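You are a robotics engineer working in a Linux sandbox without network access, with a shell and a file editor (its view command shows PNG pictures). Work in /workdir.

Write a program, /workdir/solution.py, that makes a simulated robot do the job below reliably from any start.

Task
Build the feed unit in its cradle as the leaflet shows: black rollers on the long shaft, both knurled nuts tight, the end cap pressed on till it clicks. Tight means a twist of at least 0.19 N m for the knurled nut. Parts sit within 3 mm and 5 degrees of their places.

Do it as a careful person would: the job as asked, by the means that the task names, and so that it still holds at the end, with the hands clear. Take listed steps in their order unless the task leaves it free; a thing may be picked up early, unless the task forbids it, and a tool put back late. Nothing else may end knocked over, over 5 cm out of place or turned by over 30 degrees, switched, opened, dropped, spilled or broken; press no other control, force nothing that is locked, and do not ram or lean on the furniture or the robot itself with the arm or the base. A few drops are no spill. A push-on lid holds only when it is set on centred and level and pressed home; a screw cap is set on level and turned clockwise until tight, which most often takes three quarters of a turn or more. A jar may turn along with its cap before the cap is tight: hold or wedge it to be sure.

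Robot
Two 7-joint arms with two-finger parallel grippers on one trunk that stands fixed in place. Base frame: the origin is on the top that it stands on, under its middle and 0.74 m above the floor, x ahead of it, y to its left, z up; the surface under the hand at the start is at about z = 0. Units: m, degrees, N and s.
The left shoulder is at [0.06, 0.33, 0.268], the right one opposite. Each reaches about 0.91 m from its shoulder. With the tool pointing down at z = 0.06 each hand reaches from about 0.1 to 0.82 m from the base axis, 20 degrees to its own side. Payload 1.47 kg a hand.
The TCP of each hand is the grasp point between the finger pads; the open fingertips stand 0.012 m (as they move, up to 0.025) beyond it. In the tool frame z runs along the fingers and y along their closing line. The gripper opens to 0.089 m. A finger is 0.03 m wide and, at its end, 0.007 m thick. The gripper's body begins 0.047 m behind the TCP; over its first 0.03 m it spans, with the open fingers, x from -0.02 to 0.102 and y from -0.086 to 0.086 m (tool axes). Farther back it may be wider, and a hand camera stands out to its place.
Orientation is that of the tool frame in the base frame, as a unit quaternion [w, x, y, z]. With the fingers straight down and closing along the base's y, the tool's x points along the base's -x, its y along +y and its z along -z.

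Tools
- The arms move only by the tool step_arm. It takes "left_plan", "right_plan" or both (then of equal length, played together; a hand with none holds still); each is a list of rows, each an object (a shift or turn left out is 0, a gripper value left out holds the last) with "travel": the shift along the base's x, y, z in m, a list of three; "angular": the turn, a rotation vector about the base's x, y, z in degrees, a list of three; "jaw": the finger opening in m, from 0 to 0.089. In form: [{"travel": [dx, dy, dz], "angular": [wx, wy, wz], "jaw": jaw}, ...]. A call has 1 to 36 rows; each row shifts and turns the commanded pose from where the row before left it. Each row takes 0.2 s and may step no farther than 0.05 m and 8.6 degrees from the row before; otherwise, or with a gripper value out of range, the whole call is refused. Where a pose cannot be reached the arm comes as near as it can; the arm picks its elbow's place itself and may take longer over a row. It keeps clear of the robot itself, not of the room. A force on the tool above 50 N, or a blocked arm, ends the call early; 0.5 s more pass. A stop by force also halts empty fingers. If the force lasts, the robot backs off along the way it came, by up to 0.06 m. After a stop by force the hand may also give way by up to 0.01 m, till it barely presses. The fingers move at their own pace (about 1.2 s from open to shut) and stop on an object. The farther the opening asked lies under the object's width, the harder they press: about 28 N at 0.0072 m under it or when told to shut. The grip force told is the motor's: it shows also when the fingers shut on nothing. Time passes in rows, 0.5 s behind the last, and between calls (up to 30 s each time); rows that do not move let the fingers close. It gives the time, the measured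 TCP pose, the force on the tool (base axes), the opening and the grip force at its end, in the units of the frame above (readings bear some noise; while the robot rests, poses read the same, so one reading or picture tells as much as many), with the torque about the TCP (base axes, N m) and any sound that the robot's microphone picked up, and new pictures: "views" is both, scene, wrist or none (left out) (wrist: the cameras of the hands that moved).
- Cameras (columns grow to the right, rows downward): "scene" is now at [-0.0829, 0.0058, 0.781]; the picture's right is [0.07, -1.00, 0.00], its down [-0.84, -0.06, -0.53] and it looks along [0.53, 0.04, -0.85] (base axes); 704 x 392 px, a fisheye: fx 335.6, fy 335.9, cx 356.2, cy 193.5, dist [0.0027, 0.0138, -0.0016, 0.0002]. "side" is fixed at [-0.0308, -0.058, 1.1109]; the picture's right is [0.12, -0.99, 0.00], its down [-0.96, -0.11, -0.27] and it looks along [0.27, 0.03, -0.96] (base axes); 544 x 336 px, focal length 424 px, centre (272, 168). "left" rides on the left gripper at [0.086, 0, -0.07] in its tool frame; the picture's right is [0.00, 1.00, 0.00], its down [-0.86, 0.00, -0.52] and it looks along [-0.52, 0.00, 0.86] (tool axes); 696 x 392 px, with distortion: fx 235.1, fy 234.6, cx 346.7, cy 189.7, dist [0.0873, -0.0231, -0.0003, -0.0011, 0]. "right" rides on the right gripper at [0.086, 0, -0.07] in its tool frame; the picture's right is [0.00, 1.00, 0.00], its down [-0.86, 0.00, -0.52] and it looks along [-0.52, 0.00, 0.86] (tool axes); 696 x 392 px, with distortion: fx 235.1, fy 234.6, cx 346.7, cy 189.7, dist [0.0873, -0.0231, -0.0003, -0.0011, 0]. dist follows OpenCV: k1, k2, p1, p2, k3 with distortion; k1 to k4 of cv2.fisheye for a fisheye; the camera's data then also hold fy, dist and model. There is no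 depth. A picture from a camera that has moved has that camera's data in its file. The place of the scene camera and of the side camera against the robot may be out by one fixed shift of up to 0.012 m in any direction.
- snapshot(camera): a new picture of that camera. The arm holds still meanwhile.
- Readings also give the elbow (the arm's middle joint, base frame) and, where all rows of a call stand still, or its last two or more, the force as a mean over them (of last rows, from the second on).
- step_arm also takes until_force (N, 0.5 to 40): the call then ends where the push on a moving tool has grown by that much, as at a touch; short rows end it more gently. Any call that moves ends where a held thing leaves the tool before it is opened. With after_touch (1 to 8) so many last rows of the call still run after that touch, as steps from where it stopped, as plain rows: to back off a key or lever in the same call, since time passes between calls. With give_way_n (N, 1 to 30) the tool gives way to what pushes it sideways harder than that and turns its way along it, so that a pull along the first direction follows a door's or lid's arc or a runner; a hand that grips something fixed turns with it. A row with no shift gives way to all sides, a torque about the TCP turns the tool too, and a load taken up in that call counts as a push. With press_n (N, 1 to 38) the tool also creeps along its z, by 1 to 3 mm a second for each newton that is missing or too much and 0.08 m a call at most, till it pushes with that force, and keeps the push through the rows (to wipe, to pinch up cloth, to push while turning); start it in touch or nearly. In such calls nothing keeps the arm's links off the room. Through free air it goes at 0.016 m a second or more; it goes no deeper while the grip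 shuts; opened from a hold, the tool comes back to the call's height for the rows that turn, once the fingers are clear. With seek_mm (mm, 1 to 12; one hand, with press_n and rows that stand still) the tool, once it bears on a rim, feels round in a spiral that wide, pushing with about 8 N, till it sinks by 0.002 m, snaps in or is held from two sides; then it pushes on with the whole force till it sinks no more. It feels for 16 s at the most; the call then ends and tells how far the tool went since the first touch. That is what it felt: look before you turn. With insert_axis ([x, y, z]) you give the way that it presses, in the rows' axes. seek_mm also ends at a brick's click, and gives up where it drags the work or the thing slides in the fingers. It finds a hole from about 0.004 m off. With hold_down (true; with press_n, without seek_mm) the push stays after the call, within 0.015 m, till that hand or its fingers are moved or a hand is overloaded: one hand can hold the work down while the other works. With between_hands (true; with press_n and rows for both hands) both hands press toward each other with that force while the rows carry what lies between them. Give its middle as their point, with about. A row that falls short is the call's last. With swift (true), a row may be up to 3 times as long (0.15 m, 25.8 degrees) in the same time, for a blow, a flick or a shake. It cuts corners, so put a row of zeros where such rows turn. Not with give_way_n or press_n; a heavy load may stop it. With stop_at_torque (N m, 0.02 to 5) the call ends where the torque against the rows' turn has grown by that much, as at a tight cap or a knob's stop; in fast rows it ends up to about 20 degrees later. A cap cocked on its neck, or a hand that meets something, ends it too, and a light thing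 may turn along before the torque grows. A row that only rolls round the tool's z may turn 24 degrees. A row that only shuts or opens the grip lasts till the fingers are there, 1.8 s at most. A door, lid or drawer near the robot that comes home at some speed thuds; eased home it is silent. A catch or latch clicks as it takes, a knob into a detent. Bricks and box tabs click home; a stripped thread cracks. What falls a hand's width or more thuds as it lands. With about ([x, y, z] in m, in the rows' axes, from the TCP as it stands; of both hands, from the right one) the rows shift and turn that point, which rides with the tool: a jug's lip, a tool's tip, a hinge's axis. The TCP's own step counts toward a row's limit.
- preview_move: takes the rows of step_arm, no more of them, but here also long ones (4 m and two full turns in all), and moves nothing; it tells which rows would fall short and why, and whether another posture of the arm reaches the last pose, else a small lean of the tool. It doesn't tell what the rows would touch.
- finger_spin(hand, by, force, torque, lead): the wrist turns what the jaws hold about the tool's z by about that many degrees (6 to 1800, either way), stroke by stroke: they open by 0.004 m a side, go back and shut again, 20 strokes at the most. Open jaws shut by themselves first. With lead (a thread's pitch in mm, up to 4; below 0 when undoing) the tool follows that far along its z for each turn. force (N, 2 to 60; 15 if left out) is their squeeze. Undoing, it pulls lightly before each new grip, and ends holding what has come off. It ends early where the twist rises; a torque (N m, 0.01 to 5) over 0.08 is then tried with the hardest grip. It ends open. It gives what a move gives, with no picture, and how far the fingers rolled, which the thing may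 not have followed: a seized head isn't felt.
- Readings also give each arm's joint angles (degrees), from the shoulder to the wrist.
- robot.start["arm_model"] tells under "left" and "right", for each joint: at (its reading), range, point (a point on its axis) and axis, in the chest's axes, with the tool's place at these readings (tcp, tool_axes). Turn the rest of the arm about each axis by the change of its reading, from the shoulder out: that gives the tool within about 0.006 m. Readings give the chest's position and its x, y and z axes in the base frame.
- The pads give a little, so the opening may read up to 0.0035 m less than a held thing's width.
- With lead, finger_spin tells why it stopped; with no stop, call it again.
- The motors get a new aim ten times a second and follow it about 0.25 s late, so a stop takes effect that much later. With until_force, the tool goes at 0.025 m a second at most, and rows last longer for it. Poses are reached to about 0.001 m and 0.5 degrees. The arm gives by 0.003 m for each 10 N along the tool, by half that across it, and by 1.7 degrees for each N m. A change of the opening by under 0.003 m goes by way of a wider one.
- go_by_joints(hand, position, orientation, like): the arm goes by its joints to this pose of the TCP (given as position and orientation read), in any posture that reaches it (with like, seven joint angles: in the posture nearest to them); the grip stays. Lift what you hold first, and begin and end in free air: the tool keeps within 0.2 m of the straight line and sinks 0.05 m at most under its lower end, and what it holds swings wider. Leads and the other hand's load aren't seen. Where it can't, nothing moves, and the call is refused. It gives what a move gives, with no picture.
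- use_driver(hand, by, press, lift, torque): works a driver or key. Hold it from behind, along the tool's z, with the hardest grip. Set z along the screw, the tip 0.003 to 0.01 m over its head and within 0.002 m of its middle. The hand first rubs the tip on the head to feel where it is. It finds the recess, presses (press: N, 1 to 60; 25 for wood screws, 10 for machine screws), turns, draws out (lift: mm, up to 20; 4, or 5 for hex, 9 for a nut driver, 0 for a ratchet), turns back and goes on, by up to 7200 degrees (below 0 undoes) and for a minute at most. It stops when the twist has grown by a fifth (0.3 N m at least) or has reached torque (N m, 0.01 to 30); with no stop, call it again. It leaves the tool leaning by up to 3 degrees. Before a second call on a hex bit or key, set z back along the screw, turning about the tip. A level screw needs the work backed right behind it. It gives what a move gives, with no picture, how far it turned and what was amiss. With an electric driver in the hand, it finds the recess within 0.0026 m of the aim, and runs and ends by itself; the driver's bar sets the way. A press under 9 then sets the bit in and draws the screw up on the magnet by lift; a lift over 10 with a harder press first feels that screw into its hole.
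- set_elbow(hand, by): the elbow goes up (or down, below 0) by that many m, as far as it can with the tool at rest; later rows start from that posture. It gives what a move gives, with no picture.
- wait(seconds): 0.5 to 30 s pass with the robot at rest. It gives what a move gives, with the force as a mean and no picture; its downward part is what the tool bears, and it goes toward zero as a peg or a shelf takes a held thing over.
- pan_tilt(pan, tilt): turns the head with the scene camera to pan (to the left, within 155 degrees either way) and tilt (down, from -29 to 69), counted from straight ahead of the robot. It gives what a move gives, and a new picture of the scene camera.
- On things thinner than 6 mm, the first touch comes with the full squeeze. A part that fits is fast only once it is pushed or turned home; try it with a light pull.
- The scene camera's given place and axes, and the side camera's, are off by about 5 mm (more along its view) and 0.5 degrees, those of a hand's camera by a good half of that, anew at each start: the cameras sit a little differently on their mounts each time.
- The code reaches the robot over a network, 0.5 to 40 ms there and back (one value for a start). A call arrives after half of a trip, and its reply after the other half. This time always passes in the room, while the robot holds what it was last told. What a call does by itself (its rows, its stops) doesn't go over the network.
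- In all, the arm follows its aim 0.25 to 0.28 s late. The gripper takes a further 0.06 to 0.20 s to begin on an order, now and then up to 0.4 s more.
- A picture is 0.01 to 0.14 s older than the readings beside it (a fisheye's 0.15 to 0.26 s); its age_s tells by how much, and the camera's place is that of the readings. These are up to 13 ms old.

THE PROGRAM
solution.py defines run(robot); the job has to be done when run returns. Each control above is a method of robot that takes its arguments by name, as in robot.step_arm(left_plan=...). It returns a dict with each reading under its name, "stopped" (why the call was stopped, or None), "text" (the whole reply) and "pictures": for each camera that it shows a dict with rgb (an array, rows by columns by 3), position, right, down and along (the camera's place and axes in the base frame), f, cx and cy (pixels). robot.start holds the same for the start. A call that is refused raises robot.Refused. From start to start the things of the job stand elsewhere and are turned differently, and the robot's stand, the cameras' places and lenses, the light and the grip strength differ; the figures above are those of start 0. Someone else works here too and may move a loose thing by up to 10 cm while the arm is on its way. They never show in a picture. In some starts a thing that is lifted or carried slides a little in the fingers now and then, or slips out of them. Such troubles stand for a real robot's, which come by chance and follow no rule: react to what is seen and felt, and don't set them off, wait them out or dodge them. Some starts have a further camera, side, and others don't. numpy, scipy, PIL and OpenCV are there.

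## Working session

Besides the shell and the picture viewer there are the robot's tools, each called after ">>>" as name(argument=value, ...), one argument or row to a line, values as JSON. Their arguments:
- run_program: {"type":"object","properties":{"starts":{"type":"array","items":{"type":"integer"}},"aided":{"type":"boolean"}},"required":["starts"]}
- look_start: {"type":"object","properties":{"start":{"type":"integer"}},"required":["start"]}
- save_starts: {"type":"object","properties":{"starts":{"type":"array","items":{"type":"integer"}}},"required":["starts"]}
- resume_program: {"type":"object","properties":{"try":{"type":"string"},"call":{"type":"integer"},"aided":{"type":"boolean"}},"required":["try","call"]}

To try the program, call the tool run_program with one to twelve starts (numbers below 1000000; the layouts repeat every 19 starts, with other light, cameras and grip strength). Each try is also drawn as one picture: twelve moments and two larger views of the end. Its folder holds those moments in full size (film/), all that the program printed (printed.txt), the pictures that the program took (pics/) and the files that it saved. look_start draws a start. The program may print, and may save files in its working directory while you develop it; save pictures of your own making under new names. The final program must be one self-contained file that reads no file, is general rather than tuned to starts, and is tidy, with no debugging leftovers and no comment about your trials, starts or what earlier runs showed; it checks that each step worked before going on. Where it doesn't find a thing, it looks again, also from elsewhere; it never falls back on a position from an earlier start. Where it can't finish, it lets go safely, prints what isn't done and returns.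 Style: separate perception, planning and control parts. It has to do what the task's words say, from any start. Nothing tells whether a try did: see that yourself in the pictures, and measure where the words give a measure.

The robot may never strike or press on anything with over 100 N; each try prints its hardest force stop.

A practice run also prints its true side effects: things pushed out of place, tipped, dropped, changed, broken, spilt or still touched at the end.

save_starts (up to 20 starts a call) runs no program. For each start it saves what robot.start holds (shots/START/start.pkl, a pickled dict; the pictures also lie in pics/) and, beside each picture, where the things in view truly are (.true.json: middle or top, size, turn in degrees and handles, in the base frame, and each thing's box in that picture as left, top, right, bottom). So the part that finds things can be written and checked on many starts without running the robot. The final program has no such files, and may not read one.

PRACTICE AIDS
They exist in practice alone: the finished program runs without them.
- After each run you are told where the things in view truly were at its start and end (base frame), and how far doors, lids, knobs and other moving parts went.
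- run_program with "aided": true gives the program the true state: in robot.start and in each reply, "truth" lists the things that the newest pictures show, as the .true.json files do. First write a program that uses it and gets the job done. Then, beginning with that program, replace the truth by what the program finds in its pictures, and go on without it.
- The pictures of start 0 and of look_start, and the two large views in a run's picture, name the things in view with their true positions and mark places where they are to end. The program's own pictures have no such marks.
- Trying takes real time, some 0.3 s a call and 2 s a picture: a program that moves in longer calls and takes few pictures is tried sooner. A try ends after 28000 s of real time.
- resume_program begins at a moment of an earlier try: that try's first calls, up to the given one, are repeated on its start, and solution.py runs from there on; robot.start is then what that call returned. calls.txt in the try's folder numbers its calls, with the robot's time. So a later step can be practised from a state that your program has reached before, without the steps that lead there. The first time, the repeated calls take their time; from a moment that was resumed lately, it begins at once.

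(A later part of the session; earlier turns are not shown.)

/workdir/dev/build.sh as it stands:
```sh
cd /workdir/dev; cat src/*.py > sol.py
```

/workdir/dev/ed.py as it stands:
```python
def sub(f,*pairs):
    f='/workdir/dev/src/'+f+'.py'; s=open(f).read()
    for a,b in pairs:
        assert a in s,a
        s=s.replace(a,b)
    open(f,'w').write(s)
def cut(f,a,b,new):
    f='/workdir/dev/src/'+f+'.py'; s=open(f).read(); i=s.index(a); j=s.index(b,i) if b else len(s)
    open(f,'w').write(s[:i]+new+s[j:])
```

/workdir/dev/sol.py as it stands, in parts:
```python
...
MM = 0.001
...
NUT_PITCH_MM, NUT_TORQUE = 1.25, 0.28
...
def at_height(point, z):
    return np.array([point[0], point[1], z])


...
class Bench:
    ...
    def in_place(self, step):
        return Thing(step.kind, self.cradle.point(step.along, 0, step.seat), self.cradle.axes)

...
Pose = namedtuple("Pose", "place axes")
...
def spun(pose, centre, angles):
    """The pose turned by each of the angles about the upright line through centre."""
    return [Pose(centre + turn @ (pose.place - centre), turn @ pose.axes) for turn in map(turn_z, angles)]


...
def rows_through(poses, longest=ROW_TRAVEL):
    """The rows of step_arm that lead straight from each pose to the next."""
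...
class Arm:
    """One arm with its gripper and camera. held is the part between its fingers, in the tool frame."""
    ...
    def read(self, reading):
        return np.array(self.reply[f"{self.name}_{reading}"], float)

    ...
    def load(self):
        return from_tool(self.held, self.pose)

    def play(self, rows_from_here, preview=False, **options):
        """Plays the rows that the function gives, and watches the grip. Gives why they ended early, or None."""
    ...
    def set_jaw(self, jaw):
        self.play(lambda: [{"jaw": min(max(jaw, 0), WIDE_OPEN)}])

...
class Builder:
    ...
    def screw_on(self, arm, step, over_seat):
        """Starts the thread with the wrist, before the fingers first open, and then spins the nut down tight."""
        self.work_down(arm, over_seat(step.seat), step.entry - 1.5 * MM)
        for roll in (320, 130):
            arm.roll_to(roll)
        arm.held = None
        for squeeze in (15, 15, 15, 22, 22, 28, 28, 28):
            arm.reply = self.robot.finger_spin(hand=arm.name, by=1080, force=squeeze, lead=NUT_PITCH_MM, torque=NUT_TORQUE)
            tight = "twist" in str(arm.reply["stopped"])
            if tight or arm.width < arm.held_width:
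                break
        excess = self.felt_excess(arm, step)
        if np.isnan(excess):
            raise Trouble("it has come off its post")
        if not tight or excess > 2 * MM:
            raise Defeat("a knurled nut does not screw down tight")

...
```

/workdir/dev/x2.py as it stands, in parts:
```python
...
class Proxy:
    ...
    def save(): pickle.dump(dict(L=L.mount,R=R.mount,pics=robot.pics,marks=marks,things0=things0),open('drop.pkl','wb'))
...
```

View /workdir/runs/032_start117/film.png

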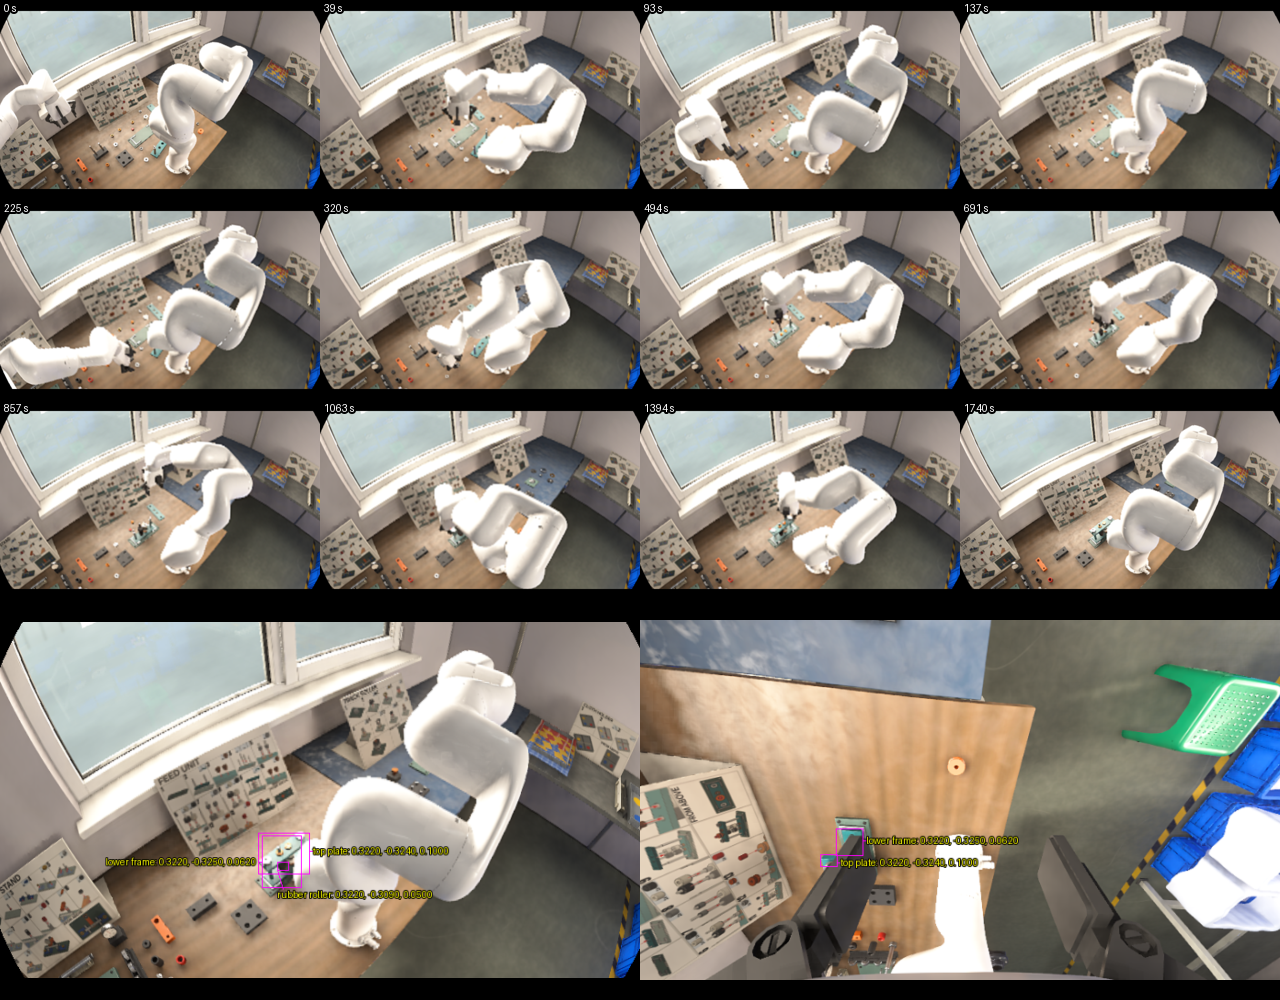

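```bash
cd /workdir; python -c "
from PIL import Image
c=Image.new('RGB',(1200,900))
for i,n in enumerate((708,716,737,746)):
    a=Image.open(f'runs/032_start117/pics/{n}_right.png').crop((272,190,422,302)).resize((600,450),Image.LANCZOS); c.paste(a,(600*(i%2),450*(i//2)))
c.save('pics/m.png')"; for n in 708 716 737 746; do cat runs/032_start117/pics/${n}_right.json | tr -d ' \n' | cut -c1-260; echo; done; sed -n 1,178p dev/src/d_act.py; for d in runs/029_start1* runs/032_start*; do echo -n "$d: "; awk '{ if ($4=="finger_spin") printf "%.0f ", $2-p; else if (l=="finger_spin") printf "| "; p=$2; l=$4 } END {print ""}' $d/calls.txt; done
```

```text
{"position":[0.4095,-0.0756,0.1208],"right":[0.9398,-0.3416,0.0013],"down":[-0.2935,-0.8054,0.515],"along":[-0.1749,-0.4844,-0.8572],"f":235.1,"cx":346.7,"cy":189.7,"fy":234.6,"dist":[0.0873,-0.0231,-0.0003,-0.0011,0],"model":"radial","age_s":0.038}

{"position":[0.3656,-0.1879,0.2437],"right":[0.8668,-0.4987,-0.0006],"down":[-0.4275,-0.7436,0.5141],"along":[-0.2569,-0.4454,-0.8577],"f":235.1,"cx":346.7,"cy":189.7,"fy":234.6,"dist":[0.0873,-0.0231,-0.0003,-0.0011,0],"model":"radial","age_s":0.049}

{"position":[0.2764,-0.1093,0.1213],"right":[-0.7662,-0.6425,0.0026],"down":[-0.549,0.6568,0.5169],"along":[-0.3339,0.3946,-0.856],"f":235.1,"cx":346.7,"cy":189.7,"fy":234.6,"dist":[0.0873,-0.0231,-0.0003,-0.0011,0],"model":"radial","age_s":0.027}

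{"position":[0.2781,-0.4588,0.2441],"right":[-0.8665,0.4993,-0.0028],"down":[0.4269,0.7437,0.5144],"along":[0.259,0.4444,-0.8576],"f":235.1,"cx":346.7,"cy":189.7,"fy":234.6,"dist":[0.0873,-0.0231,-0.0003,-0.0011,0],"model":"radial","age_s":0.049}



# ======================================================================================================================
# Control
# ======================================================================================================================

GUARDED_BELOW = 0.15
LIGHT_FORCE, GUARD_FORCE, CAP_FORCE = 2.8, 6, 18
SLOW_ROW = 1.1 * MM
FEELING_OFFSETS = np.concatenate([circle(radius * MM, count=count)[0] for radius, count in ((0, 2), (1.2, 5), (2.6, 8))])


class Trouble(Exception):
    """A step did not work."""


class Defeat(Exception):
    """The work cannot go on."""


class Arm:
    """One arm with its gripper and camera. held is the part between its fingers, in the tool frame."""

    def __init__(self, robot, name):
        self.robot, self.name, self.reply = robot, name, robot.start
        self.shoulder = np.add(robot.start["chest position"], robot.start["arm_model"][name]["point"][0])
        self.side = np.sign(self.shoulder[1])
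        self.mount, self.gains = np.zeros(6), np.ones(3)
        self.parked = False
        self.held, self.held_width = None, 0.0
        self.failed_poses, self.sounds = [], ""

    def read(self, reading):
        return np.array(self.reply[f"{self.name}_{reading}"], float)

    @property
    def pose(self):
        return Pose(self.read("position"), Rotation.from_quat(np.roll(self.read("orientation"), -1)).as_matrix())

    @property
    def width(self):
        return float(self.read("gripper_width"))

    @property
    def roll(self):
        by_joint = 180 + self.side * self.read("joint angles")[6]
        return by_joint + wrap(roll_of(self.pose, self.shoulder) - by_joint)

    @property
    def twisted(self):
        """Whether the shoulder has wound far round or the wrist has flipped over."""
        joints = self.read("joint angles")
        return abs(joints[0]) > 135 or max(abs(joints[2]), abs(joints[4])) > 100 or joints[5] < 0

    @property
    def load(self):
        return from_tool(self.held, self.pose)

    def play(self, rows_from_here, preview=False, **options):
        """Plays the rows that the function gives, and watches the grip. Gives why they ended early, or None."""
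        self.parked = False
        for _ in range(3):
            rows, stopped = rows_from_here(), None
            while rows and not stopped:
                plan, rows = {f"{self.name}_plan": rows[:36]}, rows[36:]
                if preview and "fall short" in self.robot.preview_move(**plan)["text"]:
                    return "out of reach"
                self.reply = self.robot.step_arm(**plan, **options)
                self.sounds += str(self.reply.get("heard", ""))
                stopped = self.reply["stopped"] or ("out of reach" if "out of reach" in self.reply["text"] else None)
            if self.held and self.width < self.held_width - 4 * MM:
                kind, self.held = self.held.kind, None
                raise Trouble(f"the {kind.name} slipped out of the fingers")
            if "left the tool" not in str(stopped):
                break
        return stopped

    def move(self, goal, longest=ROW_TRAVEL, **options):
        return self.play(lambda: rows_through([self.pose, goal], longest), **options)

    def set_jaw(self, jaw):
        self.play(lambda: [{"jaw": min(max(jaw, 0), WIDE_OPEN)}])

    def arrive(self, goal, stopped):
        pose = self.pose
        if np.linalg.norm(pose.place - goal.place) > (3 if stopped else 15) * MM or np.trace(pose.axes.T @ goal.axes) < 2.997:
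            raise Trouble(f"the {self.name} hand did not get to {np.round(goal.place, 3)} ({stopped})")

    def travel(self, goal, height=TRAVEL_HEIGHT, jaw=WIDE_OPEN):
        """Takes the empty hand up to at least this height, across while the jaw is set, and down to goal."""
        def rows():
            clear = just_above(self.pose) if self.pose.place[2] < GUARDED_BELOW else self.pose
            start = raised(clear, height)
            across = rows_through([start, *swing(start, self.roll, raised(goal, height), self.shoulder), goal])
            across[0]["jaw"] = jaw
            return rows_through([self.pose, clear, start]) + across

        self.arrive(goal, self.play(rows, preview=True))
        sag = elbow_sag(self.read("elbow"), self.pose, self.shoulder)
        if sag > 15 * MM:
            with contextlib.suppress(self.robot.Refused):
                self.reply = self.robot.set_elbow(hand=self.name, by=sag)

    def carry(self, goal, obstacles):
        """Takes the held part gently to goal or above it, no higher than the things on the way call for."""
        def rows():
            start = just_above(self.pose)
            path = carrying_path(start, self.roll, goal, self.held, round(self.held_width, 3), self.shoulder, obstacles)
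            return rows_through([self.pose, start, *path, raised(goal, path[-1].place[2])], CARRYING_ROW)

        stopped = self.play(rows, preview=True)
        self.arrive(raised(goal, self.pose.place[2]), stopped)

    def descend(self, goal):
        """Goes to goal unless something is in the way. It takes a second touch to be sure of that."""
        self.arrive(goal, self.move(goal, until_force=GUARD_FORCE) and self.move(goal, until_force=GUARD_FORCE))

    def settle(self, goal, within=0.4 * MM):
        """Corrects for the joints' friction until the held part's underside, or else the TCP, is where goal has it."""
        point = self.held.place if self.held else np.zeros(3)
        for _ in range(6):
            pose = self.pose
            error = goal.place - pose.place + (goal.axes - pose.axes) @ point
            if np.hypot(*error[:2]) < within and abs(error[2]) < within + 0.3 * MM:
                break
            self.move(shifted(pose, 0.8 * error))

    def feel_down(self, depth, force=LIGHT_FORCE):
        """Goes slowly down by depth or until something bears the hand. Tells whether something did."""
        return bool(self.move(shifted(self.pose, -depth * UP), SLOW_ROW, until_force=force))

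    def stir(self):
        """Leads the held part once round a small circle while pressing it lightly down."""
        pose, ring = self.pose, circle(0.8 * MM, count=8)[0]
        rows = rows_through([pose, *(shifted(pose, point) for point in ring), pose])
        self.play(lambda: rows, press_n=LIGHT_FORCE, insert_axis=[0, 0, -1])

    def roll_to(self, roll):
        """Turns the held part about its own axis while pressing it lightly down."""
        poses = spun(self.pose, self.load.place, np.linspace(0, roll - self.roll, 5))
        self.play(lambda: rows_through(poses), press_n=LIGHT_FORCE, insert_axis=[0, 0, -1])

    def grip(self, thing, width, aside=0.0):
        """Shuts the fingers on a thing. That brings its middle to aside along their closing line."""
        self.set_jaw(0)
        least, most = (width - 3 * MM, width + 2 * MM) if thing.lean < 1 else (5 * MM, width + FINGER_ROOM)
        if not least < self.width < most:
            self.set_jaw(max(width, self.width) + FINGER_ROOM)
            raise Trouble(f"the fingers did not shut properly on the {thing.kind.name}")
        self.held, self.held_width = in_tool(thing, self.pose), self.width
        self.held.place[1] += aside - self.held.point(up=thing.kind.height / 2 * (thing.lean > 1))[1]

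    def let_go(self):
        self.held = None
        self.set_jaw(self.held_width + FINGER_ROOM)

    def park(self):
        """Takes the empty hand out to its own side, with the elbow up; by the joints where rows do not get it there."""
        if self.parked:
            return
        azimuth = 85 * self.side
        goal = Pose(at_height(self.shoulder + 0.35 * turn_z(azimuth)[:, 0], 0.35), tool_axes(azimuth + 180))
        with contextlib.suppress(Trouble):
            self.travel(goal, 0.26)
        if self.twisted or apart(self.pose.place, goal.place) > 0.05:
            self.move(raised(self.pose, goal.place[2]))
            if self.pose.place[2] < 0.2:
                raise Trouble(f"the {self.name} hand cannot rise")
            self.reply = self.robot.go_by_joints(
                hand=self.name, position=goal.place.tolist(), like=[-85, -15, 0, 115, 0, 80, 0],
                orientation=np.roll(Rotation.from_matrix(goal.axes).as_quat(), 1).tolist())
        self.parked = True

    def look(self):
        self.reply = self.robot.wait(seconds=0.5)
        return View(self.robot.snapshot(camera=self.name)["pictures"][self.name], self.mount, self.gains)


runs/029_start100: 63 62 49 | 63 60 71 | 
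runs/029_start101: 60 62 33 | 63 61 22 | 
runs/029_start102: 62 61 49 | 63 61 22 | 
runs/029_start103: 62 61 55 | 64 61 72 59 | 
runs/029_start104: 63 61 26 | 63 61 22 | 
runs/029_start105: 62 62 66 | 63 62 23 | 
runs/029_start106: 62 61 24 | 63 61 22 | 
runs/029_start107: 62 61 62 | 63 62 73 75 70 | 
runs/029_start108: 62 61 23 | 64 62 22 | 
runs/029_start109: 63 61 35 | 63 61 50 | 
runs/029_start110: 
runs/029_start111: 62 62 60 65 66 60 22 | 63 62 38 | 
runs/032_start112: 62 61 24 | 63 62 22 | 
runs/032_start113: 62 62 44 | 63 61 37 | 
runs/032_start114: 62 61 24 | 63 62 22 | 
runs/032_start115: 63 61 24 | 63 62 22 | 
runs/032_start116: 62 61 24 | 63 61 34 | 
runs/032_start117: 62 61 37 | 63 60 65 59 66 69 67 74 | 
runs/032_start118: 63 61 24 | 62 61 38 | 
runs/032_start119: 63 62 22 | 63 61 22 | 
runs/032_start120: 63 61 22 | 63 61 27 | 
runs/032_start121: 63 62 23 | 65 61 22 | 
runs/032_start122: 62 61 51 | 63 61 35 | 
runs/032_start129: 62 61 24 | 63 62 23 | 
```

View /workdir/pics/m.png

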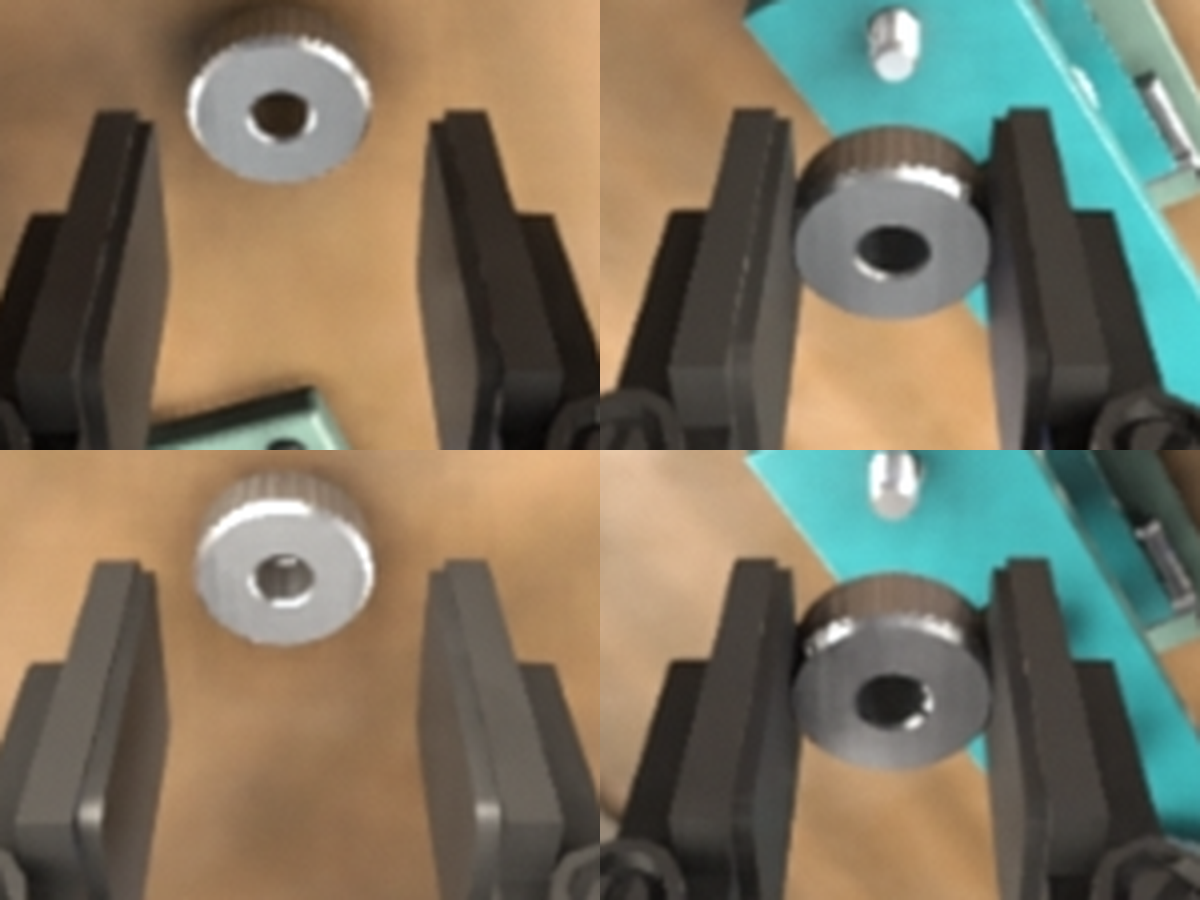

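```bash
cd /workdir; grep -n "NUT_PITCH_MM\|NUT_TORQUE\|^NUT\|Step(NUT" dev/src/*.py | head; cat > solution.py <<'E'
import numpy as np
def show(r,tag):
    print(tag, r["clock"], r["right_position"], r["right_orientation"], r["right_wrist_force"], r["right_moment"], r["right_gripper_width"], r["right_joint angles"][6], "|", r["stopped"], "|", [l for l in r["text"].split("\n") if not l.startswith(("left_","right_","clock","chest","head","stopped"))])
def run(robot):
    show(robot.start,"start")
    for squeeze in (15, 15, 15, 22, 22, 28, 28, 28):
        r = robot.finger_spin(hand="right", by=1080, force=squeeze, lead=LEAD, torque=TORQUE)
        show(r,squeeze)
        t=robot.snapshot(camera="right").get("truth",[])
        print("   ",[x for x in t if "knurled" in str(x)])
        if "twist" in str(r["stopped"]): break
E
python - <<'E'
import re
s=open('/workdir/dev/sol.py').read()
l=[x for x in s.split('\n') if x.startswith('NUT_PITCH_MM') or x.startswith('NUT_TORQUE')]
open('/workdir/solution.py','a').write('\n'.join(l)+'\nLEAD,TORQUE=NUT_PITCH_MM,NUT_TORQUE\n')
E
tail -n 3 solution.py
```

```text
dev/src/a_head.py:62:NUT = Round("knurled nut", [(8, 0, 5), (13, 5, 14)], 4.0)
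dev/src/a_head.py:79:NUT_PITCH_MM, NUT_TORQUE = 1.25, 0.28
dev/src/d_act.py:567:            arm.reply = self.robot.finger_spin(hand=arm.name, by=1080, force=squeeze, lead=NUT_PITCH_MM, torque=NUT_TORQUE)
        if "twist" in str(r["stopped"]): break
NUT_PITCH_MM, NUT_TORQUE = 1.25, 0.28
LEAD,TORQUE=NUT_PITCH_MM,NUT_TORQUE
```

>>> resume_program(
  try="032_start117",
  call=698,
  aided=true,
)

```text
start 117: the program ran to its end; ended at 1749 s after 16 calls; force stops 0; side effects: none; picture: runs/033_start117/film.png
truly, at the start (base frame, m): lower frame middle [0.193, -0.342, 0.054], turned -78.0 degrees; top plate middle [0.399, -0.496, 0.005], turned 173.0 degrees; flanged bush middle [0.435, -0.327, 0.009], turned -124.0 degrees; flanged bush middle [0.305, -0.04, 0.009], turned -13.0 degrees; flanged bush middle [0.447, -0.232, 0.009], turned -114.0 degrees; flanged bush middle [0.443, -0.171, 0.009], turned 63.0 degrees; long drive shaft middle [0.392, -0.026, 0.068], turned -90.0 degrees; short idler shaft middle [0.392, -0.074, 0.056], turned -90.0 degrees; spacer sleeve middle [0.252, -0.581, 0.006], turned 40.0 degrees; rubber roller middle [0.162, -0.507, 0.01], turned -157.0 degrees; spacer sleeve middle [0.257, -0.249, 0.006], turned -99.0 degrees; rubber roller middle [0.27, -0.528, 0.01], turned 110.0 degrees; spacer sleeve middle [0.135, -0.615, 0.006], turned -127.0 degrees; nylon roller middle [0.466, -0.598, 0.01], turned -3.0 degrees; spacer sleeve middle [0.473, -0.423, 0.006], turned -145.0 degrees; nylon roller middle [0.407, -0.417, 0.01], turned 105.0 degrees
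truly, at the end (base frame, m): lower frame middle [0.322, -0.325, 0.062], turned 90.0 degrees; top plate middle [0.322, -0.325, 0.1], turned -90.0 degrees; flanged bush middle [0.322, -0.34, 0.104], turned -125.0 degrees; flanged bush middle [0.322, -0.309, 0.104], turned -52.0 degrees; flanged bush middle [0.323, -0.309, 0.019], turned -127.0 degrees; flanged bush middle [0.322, -0.34, 0.019], turned 36.0 degrees; long drive shaft middle [0.322, -0.309, 0.073], turned -131.0 degrees; short idler shaft middle [0.322, -0.34, 0.061], turned -130.0 degrees; rubber roller middle [0.322, -0.309, 0.082], turned -97.0 degrees; spacer sleeve middle [0.322, -0.309, 0.034], turned -120.0 degrees; rubber roller middle [0.323, -0.309, 0.05], turned 163.0 degrees; spacer sleeve middle [0.322, -0.34, 0.066], turned -57.0 degrees; nylon roller middle [0.322, -0.34, 0.05], turned 30.0 degrees; spacer sleeve middle [0.322, -0.34, 0.034], turned -147.0 degrees; nylon roller middle [0.322, -0.34, 0.082], turned 104.0 degrees; belt pulley middle [0.087, -0.583, 0.007], turned 0.0 degrees
start 1206.7 [0.3216, -0.385, 0.1307] [-0.004, 0.859, -0.511, 0.001] [2.2, -2.3, 3.0] [-0.03, 0.0, 0.02] 0.0255 52.6 | None | ["right joints allow a turn about the tool's z of: [180.0, -280.0]"]
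15 1269.7 [0.3214, -0.3845, 0.1303] [0.005, 0.362, 0.932, -0.001] [-1.0, 0.8, 0.6] [0.01, 0.0, 0.02] 0.0391 175.3 | None | ['fingers rolled: 1060.0', 'strokes: 7']
    []
15 1330.0 [0.3217, -0.3844, 0.1301] [0.0, 0.282, 0.959, -0.001] [0.3, 0.4, 0.8] [0.0, 0.0, 0.01] 0.0386 175.3 | None | ['fingers rolled: 890.0', 'strokes: 6']
    []
15 1401.6 [0.323, -0.384, 0.1302] [-0.002, -0.233, 0.973, -0.001] [0.6, -0.2, 0.6] [0.01, -0.03, 0.03] 0.0386 126.3 | it turns too hard, or the strokes slip, at about 0.26 N m | ['fingers rolled: 621.0', 'strokes: 8']
    []
22 1471.0 [0.3245, -0.385, 0.1304] [-0.004, 0.273, 0.962, 0.001] [-0.1, -0.2, -0.6] [-0.01, 0.0, 0.0] 0.0386 175.5 | None | ['fingers rolled: 960.0', 'strokes: 6']
    []
22 1543.5 [0.3219, -0.3848, 0.1311] [-0.003, 0.354, 0.935, 0.005] [-1.5, 0.2, 0.3] [0.01, 0.0, -0.03] 0.0387 175.1 | None | ['fingers rolled: 910.0', 'strokes: 7']
    []
28 1613.0 [0.3227, -0.3851, 0.1301] [0.001, 0.349, 0.937, 0.006] [0.0, 0.1, 0.2] [0.03, 0.0, 0.01] 0.0383 175.2 | None | ['fingers rolled: 900.0', 'strokes: 6']
    []
28 1683.3 [0.322, -0.3845, 0.1303] [0.006, 0.34, 0.94, 0.0] [0.3, -1.1, 0.1] [0.0, 0.01, -0.04] 0.0383 175.4 | None | ['fingers rolled: 900.0', 'strokes: 6']
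    []
28 1748.7 [0.3224, -0.3855, 0.1304] [0.0, 0.334, 0.942, 0.0] [-0.6, 0.6, -0.5] [-0.01, -0.03, 0.0] 0.0383 175.5 | None | ['fingers rolled: 900.0', 'strokes: 6']
    []
```

```bash
cd /workdir; cp dev/sol_032.py solution.py; grep -h "finger_spin" runs/030_start8[35]/trace.txt | cut -c1-330 | head -n 8; grep -h -B4 -m1 "finger_spin" runs/030_start83/trace.txt | cut -c1-260; echo; cat runs/0[123]*/trace.txt runs/0*/printed.txt 2>/dev/null | grep -o "\(it turns too hard\|the twist\)[^|]*N m[^|]\{0,30\}" | sort | uniq -c | sort -rn | head -n 30; grep -l "stop_at_torque" runs/*/solution.py | head -n 5
```

```text
      1 it turns too hard, or the strokes slip, at about 0.26 N m 
```

```bash
cd /workdir; grep -h -i "spin\|rolled" runs/030_start8[35]/trace.txt | cut -c1-300 | head -n 8; grep -h -B5 -m1 -i "spin" runs/030_start83/trace.txt | cut -c1-220; echo; grep -h -i "twist\|too hard\|strokes" runs/*/trace.txt runs/*/printed.txt 2>/dev/null | grep -o "[a-z][a-z ,]* \(twist\|too hard\).\{0,70\}" | sort | uniq -c | sort -rn | head -n 20
```

```text
      7 the twist at the wrist rose to the torque asked for  183.0
      6 the twist at the wrist rose to the torque asked for  85.0
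      6 the twist at the wrist rose to the torque asked for  41.0
      5 the twist at the wrist rose to the torque asked for  31.0
      4 the twist at the wrist rose to the torque asked for  134.0
      3 the twist at the wrist rose to the torque asked for  86.0
      3 the twist at the wrist rose to the torque asked for  363.0
      3 the twist at the wrist rose to the torque asked for  285.0
      3 the twist at the wrist rose to the torque asked for  208.0
      3 the twist at the wrist rose to the torque asked for  113.0
      2 the twist at the wrist rose to the torque asked for  40.0
      2 the twist at the wrist rose to the torque asked for  233.0
      2 the twist at the wrist rose to the torque asked for  136.0
      2 the twist at the wrist rose to the torque asked for  110.0
      2 the twist at the wrist rose to the torque asked for  109.0
      2 the twist at the wrist rose to the torque asked for  1.0
      1 the twist at the wrist rose to the torque asked for {'fingers rolled': 386.0, '
      1 the twist at the wrist rose to the torque asked for {'fingers rolled': 183.0, '
      1 the twist at the wrist rose to the torque asked for  87.0
      1 the twist at the wrist rose to the torque asked for  84.0
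```

```bash
cd /workdir; F=$(grep -l "the twist at the wrist" runs/*/trace.txt runs/*/printed.txt | tail -n 3); echo $F; for f in $F; do grep -B6 -A4 -m1 "the twist at the wrist" $f | cut -c1-200; echo; done; grep -h "twist at the wrist rose" runs/00*/printed.txt | head -n 3 | cut -c1-400; grep -h -i "nut.*turn\|nut.*N m\|tight" runs/00*/printed.txt | head -n 5 | cut -c1-300
```

```text
runs/030_start88/trace.txt runs/030_start91/trace.txt runs/030_start92/trace.txt
451 591.7 step l 7 {'until_force': 2.8} [272.8 -14.3 140.3] [0.3, 0.2, 0.0] 0.0255 the force on the tool changed by as much as was asked; the c  
# 451 DOWN [  0.31   0.32 112.5 ] True
452 597.8 step l 28 {'press_n': 2.8} [271.6 -14.8 133. ] [1.2, 0.0, -1.0] 0.0255   
453 603.2 step l 24 {'press_n': 2.8} [271.5 -14.4 132.1] [-0.3, -3.0, 2.7] 0.0255   
454 665.4 fing l 0 {'hand': 'left', 'by': 1080, 'force': 15, 'lead': 1.25, 'torque': 0.28} [272.6 -14.6 130.3] [-0.4, 0.0, 0.1] 0.038   1000.0
455 727.2 fing l 0 {'hand': 'left', 'by': 1080, 'force': 15, 'lead': 1.25, 'torque': 0.28} [272.5 -15.  129.6] [0.6, -1.2, 1.9] 0.038   900.0
456 761.3 fing l 0 {'hand': 'left', 'by': 1080, 'force': 15, 'lead': 1.25, 'torque': 0.28} [272.  -15.5 130.3] [0.6, -0.6, 0.2] 0.0382 the twist at the wrist rose to the torque asked for  115.0
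457 762.0 step l 1  [271.7 -15.  156.5] [0.2, 0.6, 0.0] 0.0382   
458 763.2 step l 1  [271.8 -15.2 156.7] [-0.2, -0.1, 0.7] 0.0171   
459 767.3 step l 17 {'until_force': 6} [272.9 -15.4 144.3] [-1.0, -0.1, 1.0] 0.0171 the force on the tool changed by as much as was asked; the c  
# 459 DOWN [272.9 -15.4 144.3] True

529 693.2 step l 7 {'until_force': 2.8} [271.7 -15.5 140.1] [-0.6, -0.1, 0.2] 0.0249 the force on the tool changed by as much as was asked; the c  
# 529 DOWN [ -0.72  -0.42 112.5 ] True
530 698.5 step l 24 {'press_n': 2.8} [271.6 -15.7 134.3] [0.1, -0.3, 3.9] 0.0256   
531 703.8 step l 24 {'press_n': 2.8} [271.5 -14.7 133.7] [2.2, 2.2, 2.9] 0.0256   
532 765.8 fing l 0 {'hand': 'left', 'by': 1080, 'force': 15, 'lead': 1.25, 'torque': 0.28} [272.3 -15.  130.3] [0.0, -0.2, -0.2] 0.0385   1000.0
533 827.7 fing l 0 {'hand': 'left', 'by': 1080, 'force': 15, 'lead': 1.25, 'torque': 0.28} [272.6 -14.9 130.4] [-1.0, 0.5, 0.8] 0.0387   900.0
534 851.6 fing l 0 {'hand': 'left', 'by': 1080, 'force': 15, 'lead': 1.25, 'torque': 0.28} [272.2 -14.6 130.4] [-0.1, -0.4, -0.8] 0.039 the twist at the wrist rose to the torque asked for  87.0
535 852.3 step l 1  [271.3 -13.5 157.4] [0.3, 1.0, 0.3] 0.039   
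536 853.6 step l 1  [271.4 -13.7 157.6] [0.0, -0.7, -0.4] 0.0173   
537 857.2 step l 17 {'until_force': 6} [272.  -15.  144.3] [-0.1, 0.5, 1.0] 0.0173 the force on the tool changed by as much as was asked; the c  
# 537 DOWN [272.  -15.  144.3] True

324 438.3 step r 7 {'until_force': 2.8} [322.2  36.1 140.3] [-1.7, -0.9, 0.3] 0.0252 the force on the tool changed by as much as was asked; the c  
# 324 DOWN [  0.18   0.48 112.5 ] True
325 441.3 step r 12 {'press_n': 2.8} [323.6  36.  137. ] [0.5, -3.0, 0.8] 0.0259   
326 446.6 step r 24 {'press_n': 2.8} [323.8  35.5 136.6] [-2.6, -4.1, 3.9] 0.0259   
327 508.9 fing r 0 {'hand': 'right', 'by': 1080, 'force': 15, 'lead': 1.25, 'torque': 0.28} [321.5  35.4 133.3] [0.1, -0.1, -0.7] 0.0384   1000.0
328 570.4 fing r 0 {'hand': 'right', 'by': 1080, 'force': 15, 'lead': 1.25, 'torque': 0.28} [321.9  34.4 130.2] [0.0, -0.2, 0.3] 0.0384   900.0
329 596.3 fing r 0 {'hand': 'right', 'by': 1080, 'force': 15, 'lead': 1.25, 'torque': 0.28} [321.9  35.1 130.1] [0.3, -0.6, 1.4] 0.0379 the twist at the wrist rose to the torque asked for  136.0
330 597.0 step r 1  [321.9  36.  155.6] [-0.6, -0.5, -0.2] 0.0379   
331 598.2 step r 1  [321.8  36.3 156.1] [0.3, 0.5, -0.2] 0.0174   
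332 602.0 step r 16 {'until_force': 6} [322.3  35.6 144.3] [0.4, -0.3, 1.0] 0.0174 the force on the tool changed by as much as was asked; the c  
# 332 DOWN [322.3  35.6 144.3] True
```

```bash
cd /workdir/dev; cp -r src src_032; python - <<'E'
from ed import *
sub('a_head',("NUT_PITCH_MM, NUT_TORQUE = 1.25, 0.28","NUT_PITCH_MM, NUT_TORQUE, LEAST_NUT_TORQUE = 1.25, 0.28, 0.21"))
sub('d_act',("""        for squeeze in (15, 15, 15, 22, 22, 28, 28, 28):
            arm.reply = self.robot.finger_spin(hand=arm.name, by=1080, force=squeeze, lead=NUT_PITCH_MM, torque=NUT_TORQUE)
            tight = "twist" in str(arm.reply["stopped"])
            if tight or arm.width < arm.held_width:
                break
""","""        for count, squeeze in enumerate((15, 15, 15, 22, 22, 28, 28, 28)):
            arm.reply = self.robot.finger_spin(hand=arm.name, by=1080, force=squeeze, lead=NUT_PITCH_MM, torque=NUT_TORQUE)
            gone = arm.width < arm.held_width
            tight = ("twist" in str(arm.reply["stopped"])
                     or count > 1 and not gone and arm.meets_twist(self.bench.in_place(step).place, LEAST_NUT_TORQUE))
            if tight or gone:
                break
"""),
('''        """Starts the thread with the wrist, before the fingers first open, and then spins the nut down tight."""
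''','''        """Starts the thread with the wrist, before the fingers first open, and then spins the nut down tight.

        Weak fingers slip before the full torque is reached; the wrist then tries the least one that counts as tight.
        """
'''),
('''    def grip(self, thing, width, aside=0.0):
''','''    def meets_twist(self, centre, twist):
        """Grips what stands between the open fingers and turns it clockwise. Tells whether it resists with this twist."""
        jaw, pose = self.width, Pose(at_height(centre, self.pose.place[2] + 1.5 * MM), self.pose.axes)
        self.play(lambda: rows_through([self.pose, *spun(pose, centre, np.linspace(0, 150 - self.roll, 5))]))
        self.set_jaw(0)
        stopped = self.play(lambda: [{"angular": [0, 0, -3]} for _ in range(30)], stop_at_torque=twist)
        self.set_jaw(jaw)
        return "torque" in str(stopped) or "twist" in str(stopped)

    def grip(self, thing, width, aside=0.0):
'''))
E
sh build.sh; cp sol.py ../solution.py; cat >> ../solution.py <<'E'


def run(robot):
    class R:
        start, Refused = robot.start, robot.Refused
        def __getattr__(s, n):
            def f(**k):
                r = getattr(robot, n)(**k)
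                print(n, k.get("stop_at_torque", ""), r["clock"], r["right_position"], r["right_wrist_force"], r["right_moment"], r["right_gripper_width"], r["right_gripper_force"], r["right_joint angles"][6], "|", r["stopped"])
                return r
            return f
    arm = Arm.__new__(Arm)
    arm.robot, arm.name, arm.reply, arm.shoulder, arm.side = R(), "right", robot.start, np.array([.06, -.33, .268]), -1
    arm.held, arm.held_width, arm.sounds = None, 0.0255, ""
    c = np.array([0.322, -0.385, 0.105])
    for k in range(3):
        arm.reply = arm.robot.finger_spin(hand="right", by=1080, force=15, lead=NUT_PITCH_MM, torque=NUT_TORQUE)
        if k != 1:
            print("MEETS", arm.meets_twist(c, LEAST_NUT_TORQUE))
    print("MEETS", arm.meets_twist(c, LEAST_NUT_TORQUE))
    arm.set_jaw(0)
    for k in range(8):
        arm.play(lambda: [{"angular": [0, 0, -3]} for _ in range(3)])
    arm.set_jaw(0.038)
E
```

```text
(no output)
```

>>> resume_program(
  try="032_start117",
  call=698,
  aided=true,
)

```text
start 117: the program ran to its end; ended at 1419 s after 25 calls; force stops 0; side effects: none; picture: runs/034_start117/film.png
truly, at the start (base frame, m): lower frame middle [0.193, -0.342, 0.054], turned -78.0 degrees; top plate middle [0.399, -0.496, 0.005], turned 173.0 degrees; flanged bush middle [0.435, -0.327, 0.009], turned -124.0 degrees; flanged bush middle [0.305, -0.04, 0.009], turned -13.0 degrees; flanged bush middle [0.447, -0.232, 0.009], turned -114.0 degrees; flanged bush middle [0.443, -0.171, 0.009], turned 63.0 degrees; long drive shaft middle [0.392, -0.026, 0.068], turned -90.0 degrees; short idler shaft middle [0.392, -0.074, 0.056], turned -90.0 degrees; spacer sleeve middle [0.252, -0.581, 0.006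], turned 40.0 degrees; rubber roller middle [0.162, -0.507, 0.01], turned -157.0 degrees; spacer sleeve middle [0.257, -0.249, 0.006], turned -99.0 degrees; rubber roller middle [0.27, -0.528, 0.01], turned 110.0 degrees; spacer sleeve middle [0.135, -0.615, 0.006], turned -127.0 degrees; nylon roller middle [0.466, -0.598, 0.01], turned -3.0 degrees; spacer sleeve middle [0.473, -0.423, 0.006], turned -145.0 degrees; nylon roller middle [0.407, -0.417, 0.01], turned 105.0 degrees
truly, at the end (base frame, m): lower frame middle [0.322, -0.325, 0.062], turned 90.0 degrees; top plate middle [0.322, -0.324, 0.1], turned -90.0 degrees; flanged bush middle [0.322, -0.34, 0.104], turned -124.0 degrees; flanged bush middle [0.323, -0.309, 0.019], turned -127.0 degrees; flanged bush middle [0.322, -0.34, 0.019], turned 36.0 degrees; rubber roller middle [0.323, -0.309, 0.05], turned 163.0 degrees; nylon roller middle [0.322, -0.34, 0.05], turned 30.0 degrees; spacer sleeve middle [0.322, -0.34, 0.034], turned -146.0 degrees; belt pulley middle [0.087, -0.583, 0.007], turned 0.0 degrees; knurled nut middle [0.322, -0.385, 0.112], turned -15.0 degrees; knurled nut middle [0.322, -0.265, 0.112], turned 20.0 degrees; end cap middle [0.403, -0.284, 0.007], turned -20.0 degrees; leaflet middle [0.618, -0.34, 0.133], turned -93.0 degrees; wheel pedestal middle [0.273, 0.606, 0.017], turned -86.0 degrees; wheel pedestal middle [0.354, 0.641, 0.017], turned -96.0 degrees
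, -0.3852, 0.1325] [0.1, 0.5, -0.2] [0.04, 0.0, 0.0] 0.0393 0.1 95.7 | None
MEETS False
finger_spin  1354.3 [0.3221, -0.3843, 0.1302] [0.4, 0.3, -0.4] [-0.01, 0.01, -0.02] 0.0391 0.1 96.4 | the twist at the wrist rose to the torque asked for
finger_spin  1393.6 [0.3218, -0.3847, 0.1302] [0.3, 0.0, -0.7] [0.02, 0.01, 0.01] 0.0391 0.0 49.9 | the twist at the wrist rose to the torque asked for
step_arm  1395.1 [0.3224, -0.3853, 0.1322] [-0.6, -0.3, 0.2] [0.0, 0.01, 0.0] 0.0391 0.0 25.8 | None
step_arm  1396.3 [0.3223, -0.3852, 0.1319] [-0.3, -0.6, -0.2] [-0.06, 0.05, 0.06] 0.026 21.5 25.8 | None
step_arm 0.21 1398.8 [0.3216, -0.385, 0.1315] [-0.3, 0.9, 0.1] [0.02, -0.03, -0.07] 0.0252 21.9 43.9 | stopped in row 8 (right hand): the torque grew by the amount asked; the commanded pose is now the measured one
step_arm  1400.0 [0.3217, -0.385, 0.1315] [0.1, -0.3, 0.4] [0.01, -0.02, -0.01] 0.0395 0.1 43.9 | None
MEETS True
step_arm  1401.5 [0.3221, -0.3847, 0.1336] [0.2, 0.7, 0.3] [-0.02, 0.01, -0.01] 0.0395 0.0 25.9 | None
step_arm  1402.6 [0.322, -0.3848, 0.1336] [-1.1, -1.3, 0.6] [-0.02, 0.03, 0.0] 0.0261 21.9 25.9 | None
step_arm 0.21 1405.1 [0.3218, -0.3846, 0.1335] [0.3, -1.6, 0.1] [0.02, 0.0, -0.04] 0.025 22.3 43.6 | stopped in row 8 (right hand): the torque grew by the amount asked; the commanded pose is now the measured one
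step_arm  1406.2 [0.3218, -0.3846, 0.1334] [0.4, -0.8, 1.1] [0.03, 0.04, 0.03] 0.0395 0.1 43.6 | None
MEETS True
step_arm  1407.5 [0.3218, -0.3846, 0.1335] [0.6, 0.3, 0.4] [-0.01, 0.03, -0.05] 0.0249 21.8 43.6 | None
step_arm  1408.8 [0.3218, -0.3845, 0.1334] [-0.2, -0.5, -0.2] [0.0, -0.01, 0.17] 0.0259 22.0 51.2 | None
step_arm  1410.0 [0.3218, -0.3844, 0.1333] [-0.2, 0.0, 0.5] [0.0, 0.01, 0.04] 0.0259 22.0 59.4 | None
step_arm  1411.1 [0.3218, -0.3844, 0.1332] [0.2, 0.3, -0.3] [0.0, 0.03, 0.08] 0.0253 22.1 67.1 | None
step_arm  1412.2 [0.3218, -0.3843, 0.1331] [0.6, 0.4, -0.8] [-0.02, -0.05, 0.2] 0.0256 21.5 74.9 | None
step_arm  1414.0 [0.3212, -0.3841, 0.1338] [0.9, -0.6, -0.5] [-0.05, -0.05, -0.01] 0.0261 22.0 83.1 | None
step_arm  1415.2 [0.3218, -0.3844, 0.1335] [1.0, 0.5, -0.1] [0.01, -0.02, -0.03] 0.0255 21.8 90.7 | None
step_arm  1416.3 [0.3219, -0.3845, 0.1338] [2.3, 2.0, 0.2] [0.02, -0.03, 0.22] 0.0255 21.9 98.4 | None
step_arm  1417.4 [0.3219, -0.3844, 0.1339] [1.1, -1.7, -1.2] [-0.03, -0.02, 0.13] 0.026 21.9 106.7 | None
step_arm  1419.2 [0.3219, -0.3844, 0.1338] [0.2, 0.1, 0.7] [0.0, -0.02, -0.01] 0.0379 0.1 106.7 | None
```

```bash
cd /workdir; cp dev/sol.py solution.py; head -n 8 runs/034_start117/printed.txt
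```

```text
finger_spin  1269.7 [0.3214, -0.3845, 0.1303] [-1.0, 0.8, 0.6] [0.01, 0.0, 0.02] 0.0391 0.1 175.3 | None
step_arm  1275.2 [0.3226, -0.3854, 0.133] [-0.3, 0.2, -0.5] [0.0, -0.01, -0.02] 0.0391 0.0 18.6 | None
step_arm  1276.3 [0.3226, -0.3853, 0.1328] [0.0, 0.1, 0.6] [0.02, 0.0, 0.0] 0.025 22.4 18.7 | None
step_arm 0.21 1282.8 [0.3214, -0.3852, 0.1326] [0.0, 0.4, 0.0] [0.02, 0.01, 0.0] 0.025 22.4 95.7 | None
step_arm  1283.9 [0.3213, -0.3852, 0.1325] [0.1, 0.5, -0.2] [0.04, 0.0, 0.0] 0.0393 0.1 95.7 | None
MEETS False
finger_spin  1354.3 [0.3221, -0.3843, 0.1302] [0.4, 0.3, -0.4] [-0.01, 0.01, -0.02] 0.0391 0.1 96.4 | the twist at the wrist rose to the torque asked for
finger_spin  1393.6 [0.3218, -0.3847, 0.1302] [0.3, 0.0, -0.7] [0.02, 0.01, 0.01] 0.0391 0.0 49.9 | the twist at the wrist rose to the torque asked for
```

```bash
cd /workdir; python - <<'E'
import json,glob,re,numpy as np
from PIL import Image, ImageDraw
d='runs/032_start122'
calls=[l.split() for l in open(d+'/calls.txt')]
snaps=[c for c in calls if c[-1]=='snapshot']
pics=sorted((p for p in glob.glob(d+'/pics/*.json') if not p.split('/')[-1].startswith('000') and 'true' not in p),key=lambda p:int(p.split('/')[-1].split('_')[0]))
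print(len(snaps),len(pics))
sel=[]
for c,p in zip(snaps,pics):
    j=json.load(open(p)); R=np.array([j['right'],j['down'],j['along']]).T@np.array([[0,1,0],[-.86,0,-.52],[-.52,0,.86]])
    tcp=np.array(j['position'])-R@[.086,0,-.07]
    if np.hypot(tcp[0]-.322,tcp[1]+.01)<.035 and 130<int(c[0])<900: sel.append((c[0],c[1],p,tcp,R[:,2]))
for s in sel: print(s[0],s[1],s[2].split('/')[-1],s[3].round(3),s[4].round(2))
sel=sel[:16]
im=Image.new('RGB',(1600,1120))
for i,s in enumerate(sel):
    a=Image.open(s[2].replace('.json','.png')).crop((197,110,497,320)).resize((400,280),Image.LANCZOS); ImageDraw.Draw(a).text((4,4),s[0],fill='red'); im.paste(a,(400*(i%4),280*(i//4)))
im.save('pics/m.png')
E
```

```text
215 215
161 241.5 189_left.json [ 0.322 -0.031  0.071] [ 0. -0. -1.]
176 258.8 205_left.json [ 0.322 -0.026  0.189] [ 0.    0.   -1.01]
187 274.8 217_left.json [ 0.323 -0.009  0.089] [ 0.01  0.   -1.  ]
198 287.9 229_left.json [ 0.323 -0.009  0.189] [ 0.   -0.   -1.01]
209 303.5 241_left.json [ 0.321 -0.041  0.089] [ 0.   -0.01 -1.01]
221 318.3 254_left.json [ 0.321 -0.04   0.189] [-0. -0. -1.]
233 333.7 266_left.json [ 0.323 -0.01   0.171] [ 0.  0. -1.]
460 659.5 505_right.json [0.293 0.005 0.111] [ 0.   -0.   -1.01]
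507 773.2 555_right.json [ 0.329 -0.036  0.149] [ 0.01  0.   -1.  ]
512 779.5 560_right.json [ 0.328 -0.042  0.149] [ 0.  0. -1.]
517 785.8 565_right.json [ 0.333 -0.04   0.148] [ 0.01  0.   -1.  ]
649 1001.4 701_right.json [0.293 0.005 0.111] [ 0.01  0.   -1.  ]
664 1041.3 717_right.json [ 0.329 -0.03   0.148] [-0.    0.   -1.01]
669 1047.5 722_right.json [ 0.327 -0.035  0.148] [ 0.    0.01 -1.  ]
674 1053.7 727_right.json [ 0.333 -0.034  0.148] [ 0.    0.   -1.01]
684 1086.8 738_right.json [0.303 0.018 0.108] [ 0.  0. -1.]
756 1186.6 812_left.json [ 0.322 -0.01   0.17 ] [-0.01  0.01 -1.  ]
784 1222.3 840_left.json [ 0.322 -0.01   0.189] [-0.    0.   -1.01]
788 1225.6 844_left.json [ 0.323 -0.01   0.189] [-0.  0. -1.]
792 1231.3 848_left.json [ 0.323 -0.009  0.189] [-0. -0. -1.]
796 1234.6 852_left.json [ 0.323 -0.009  0.189] [ 0.01  0.   -1.  ]
```

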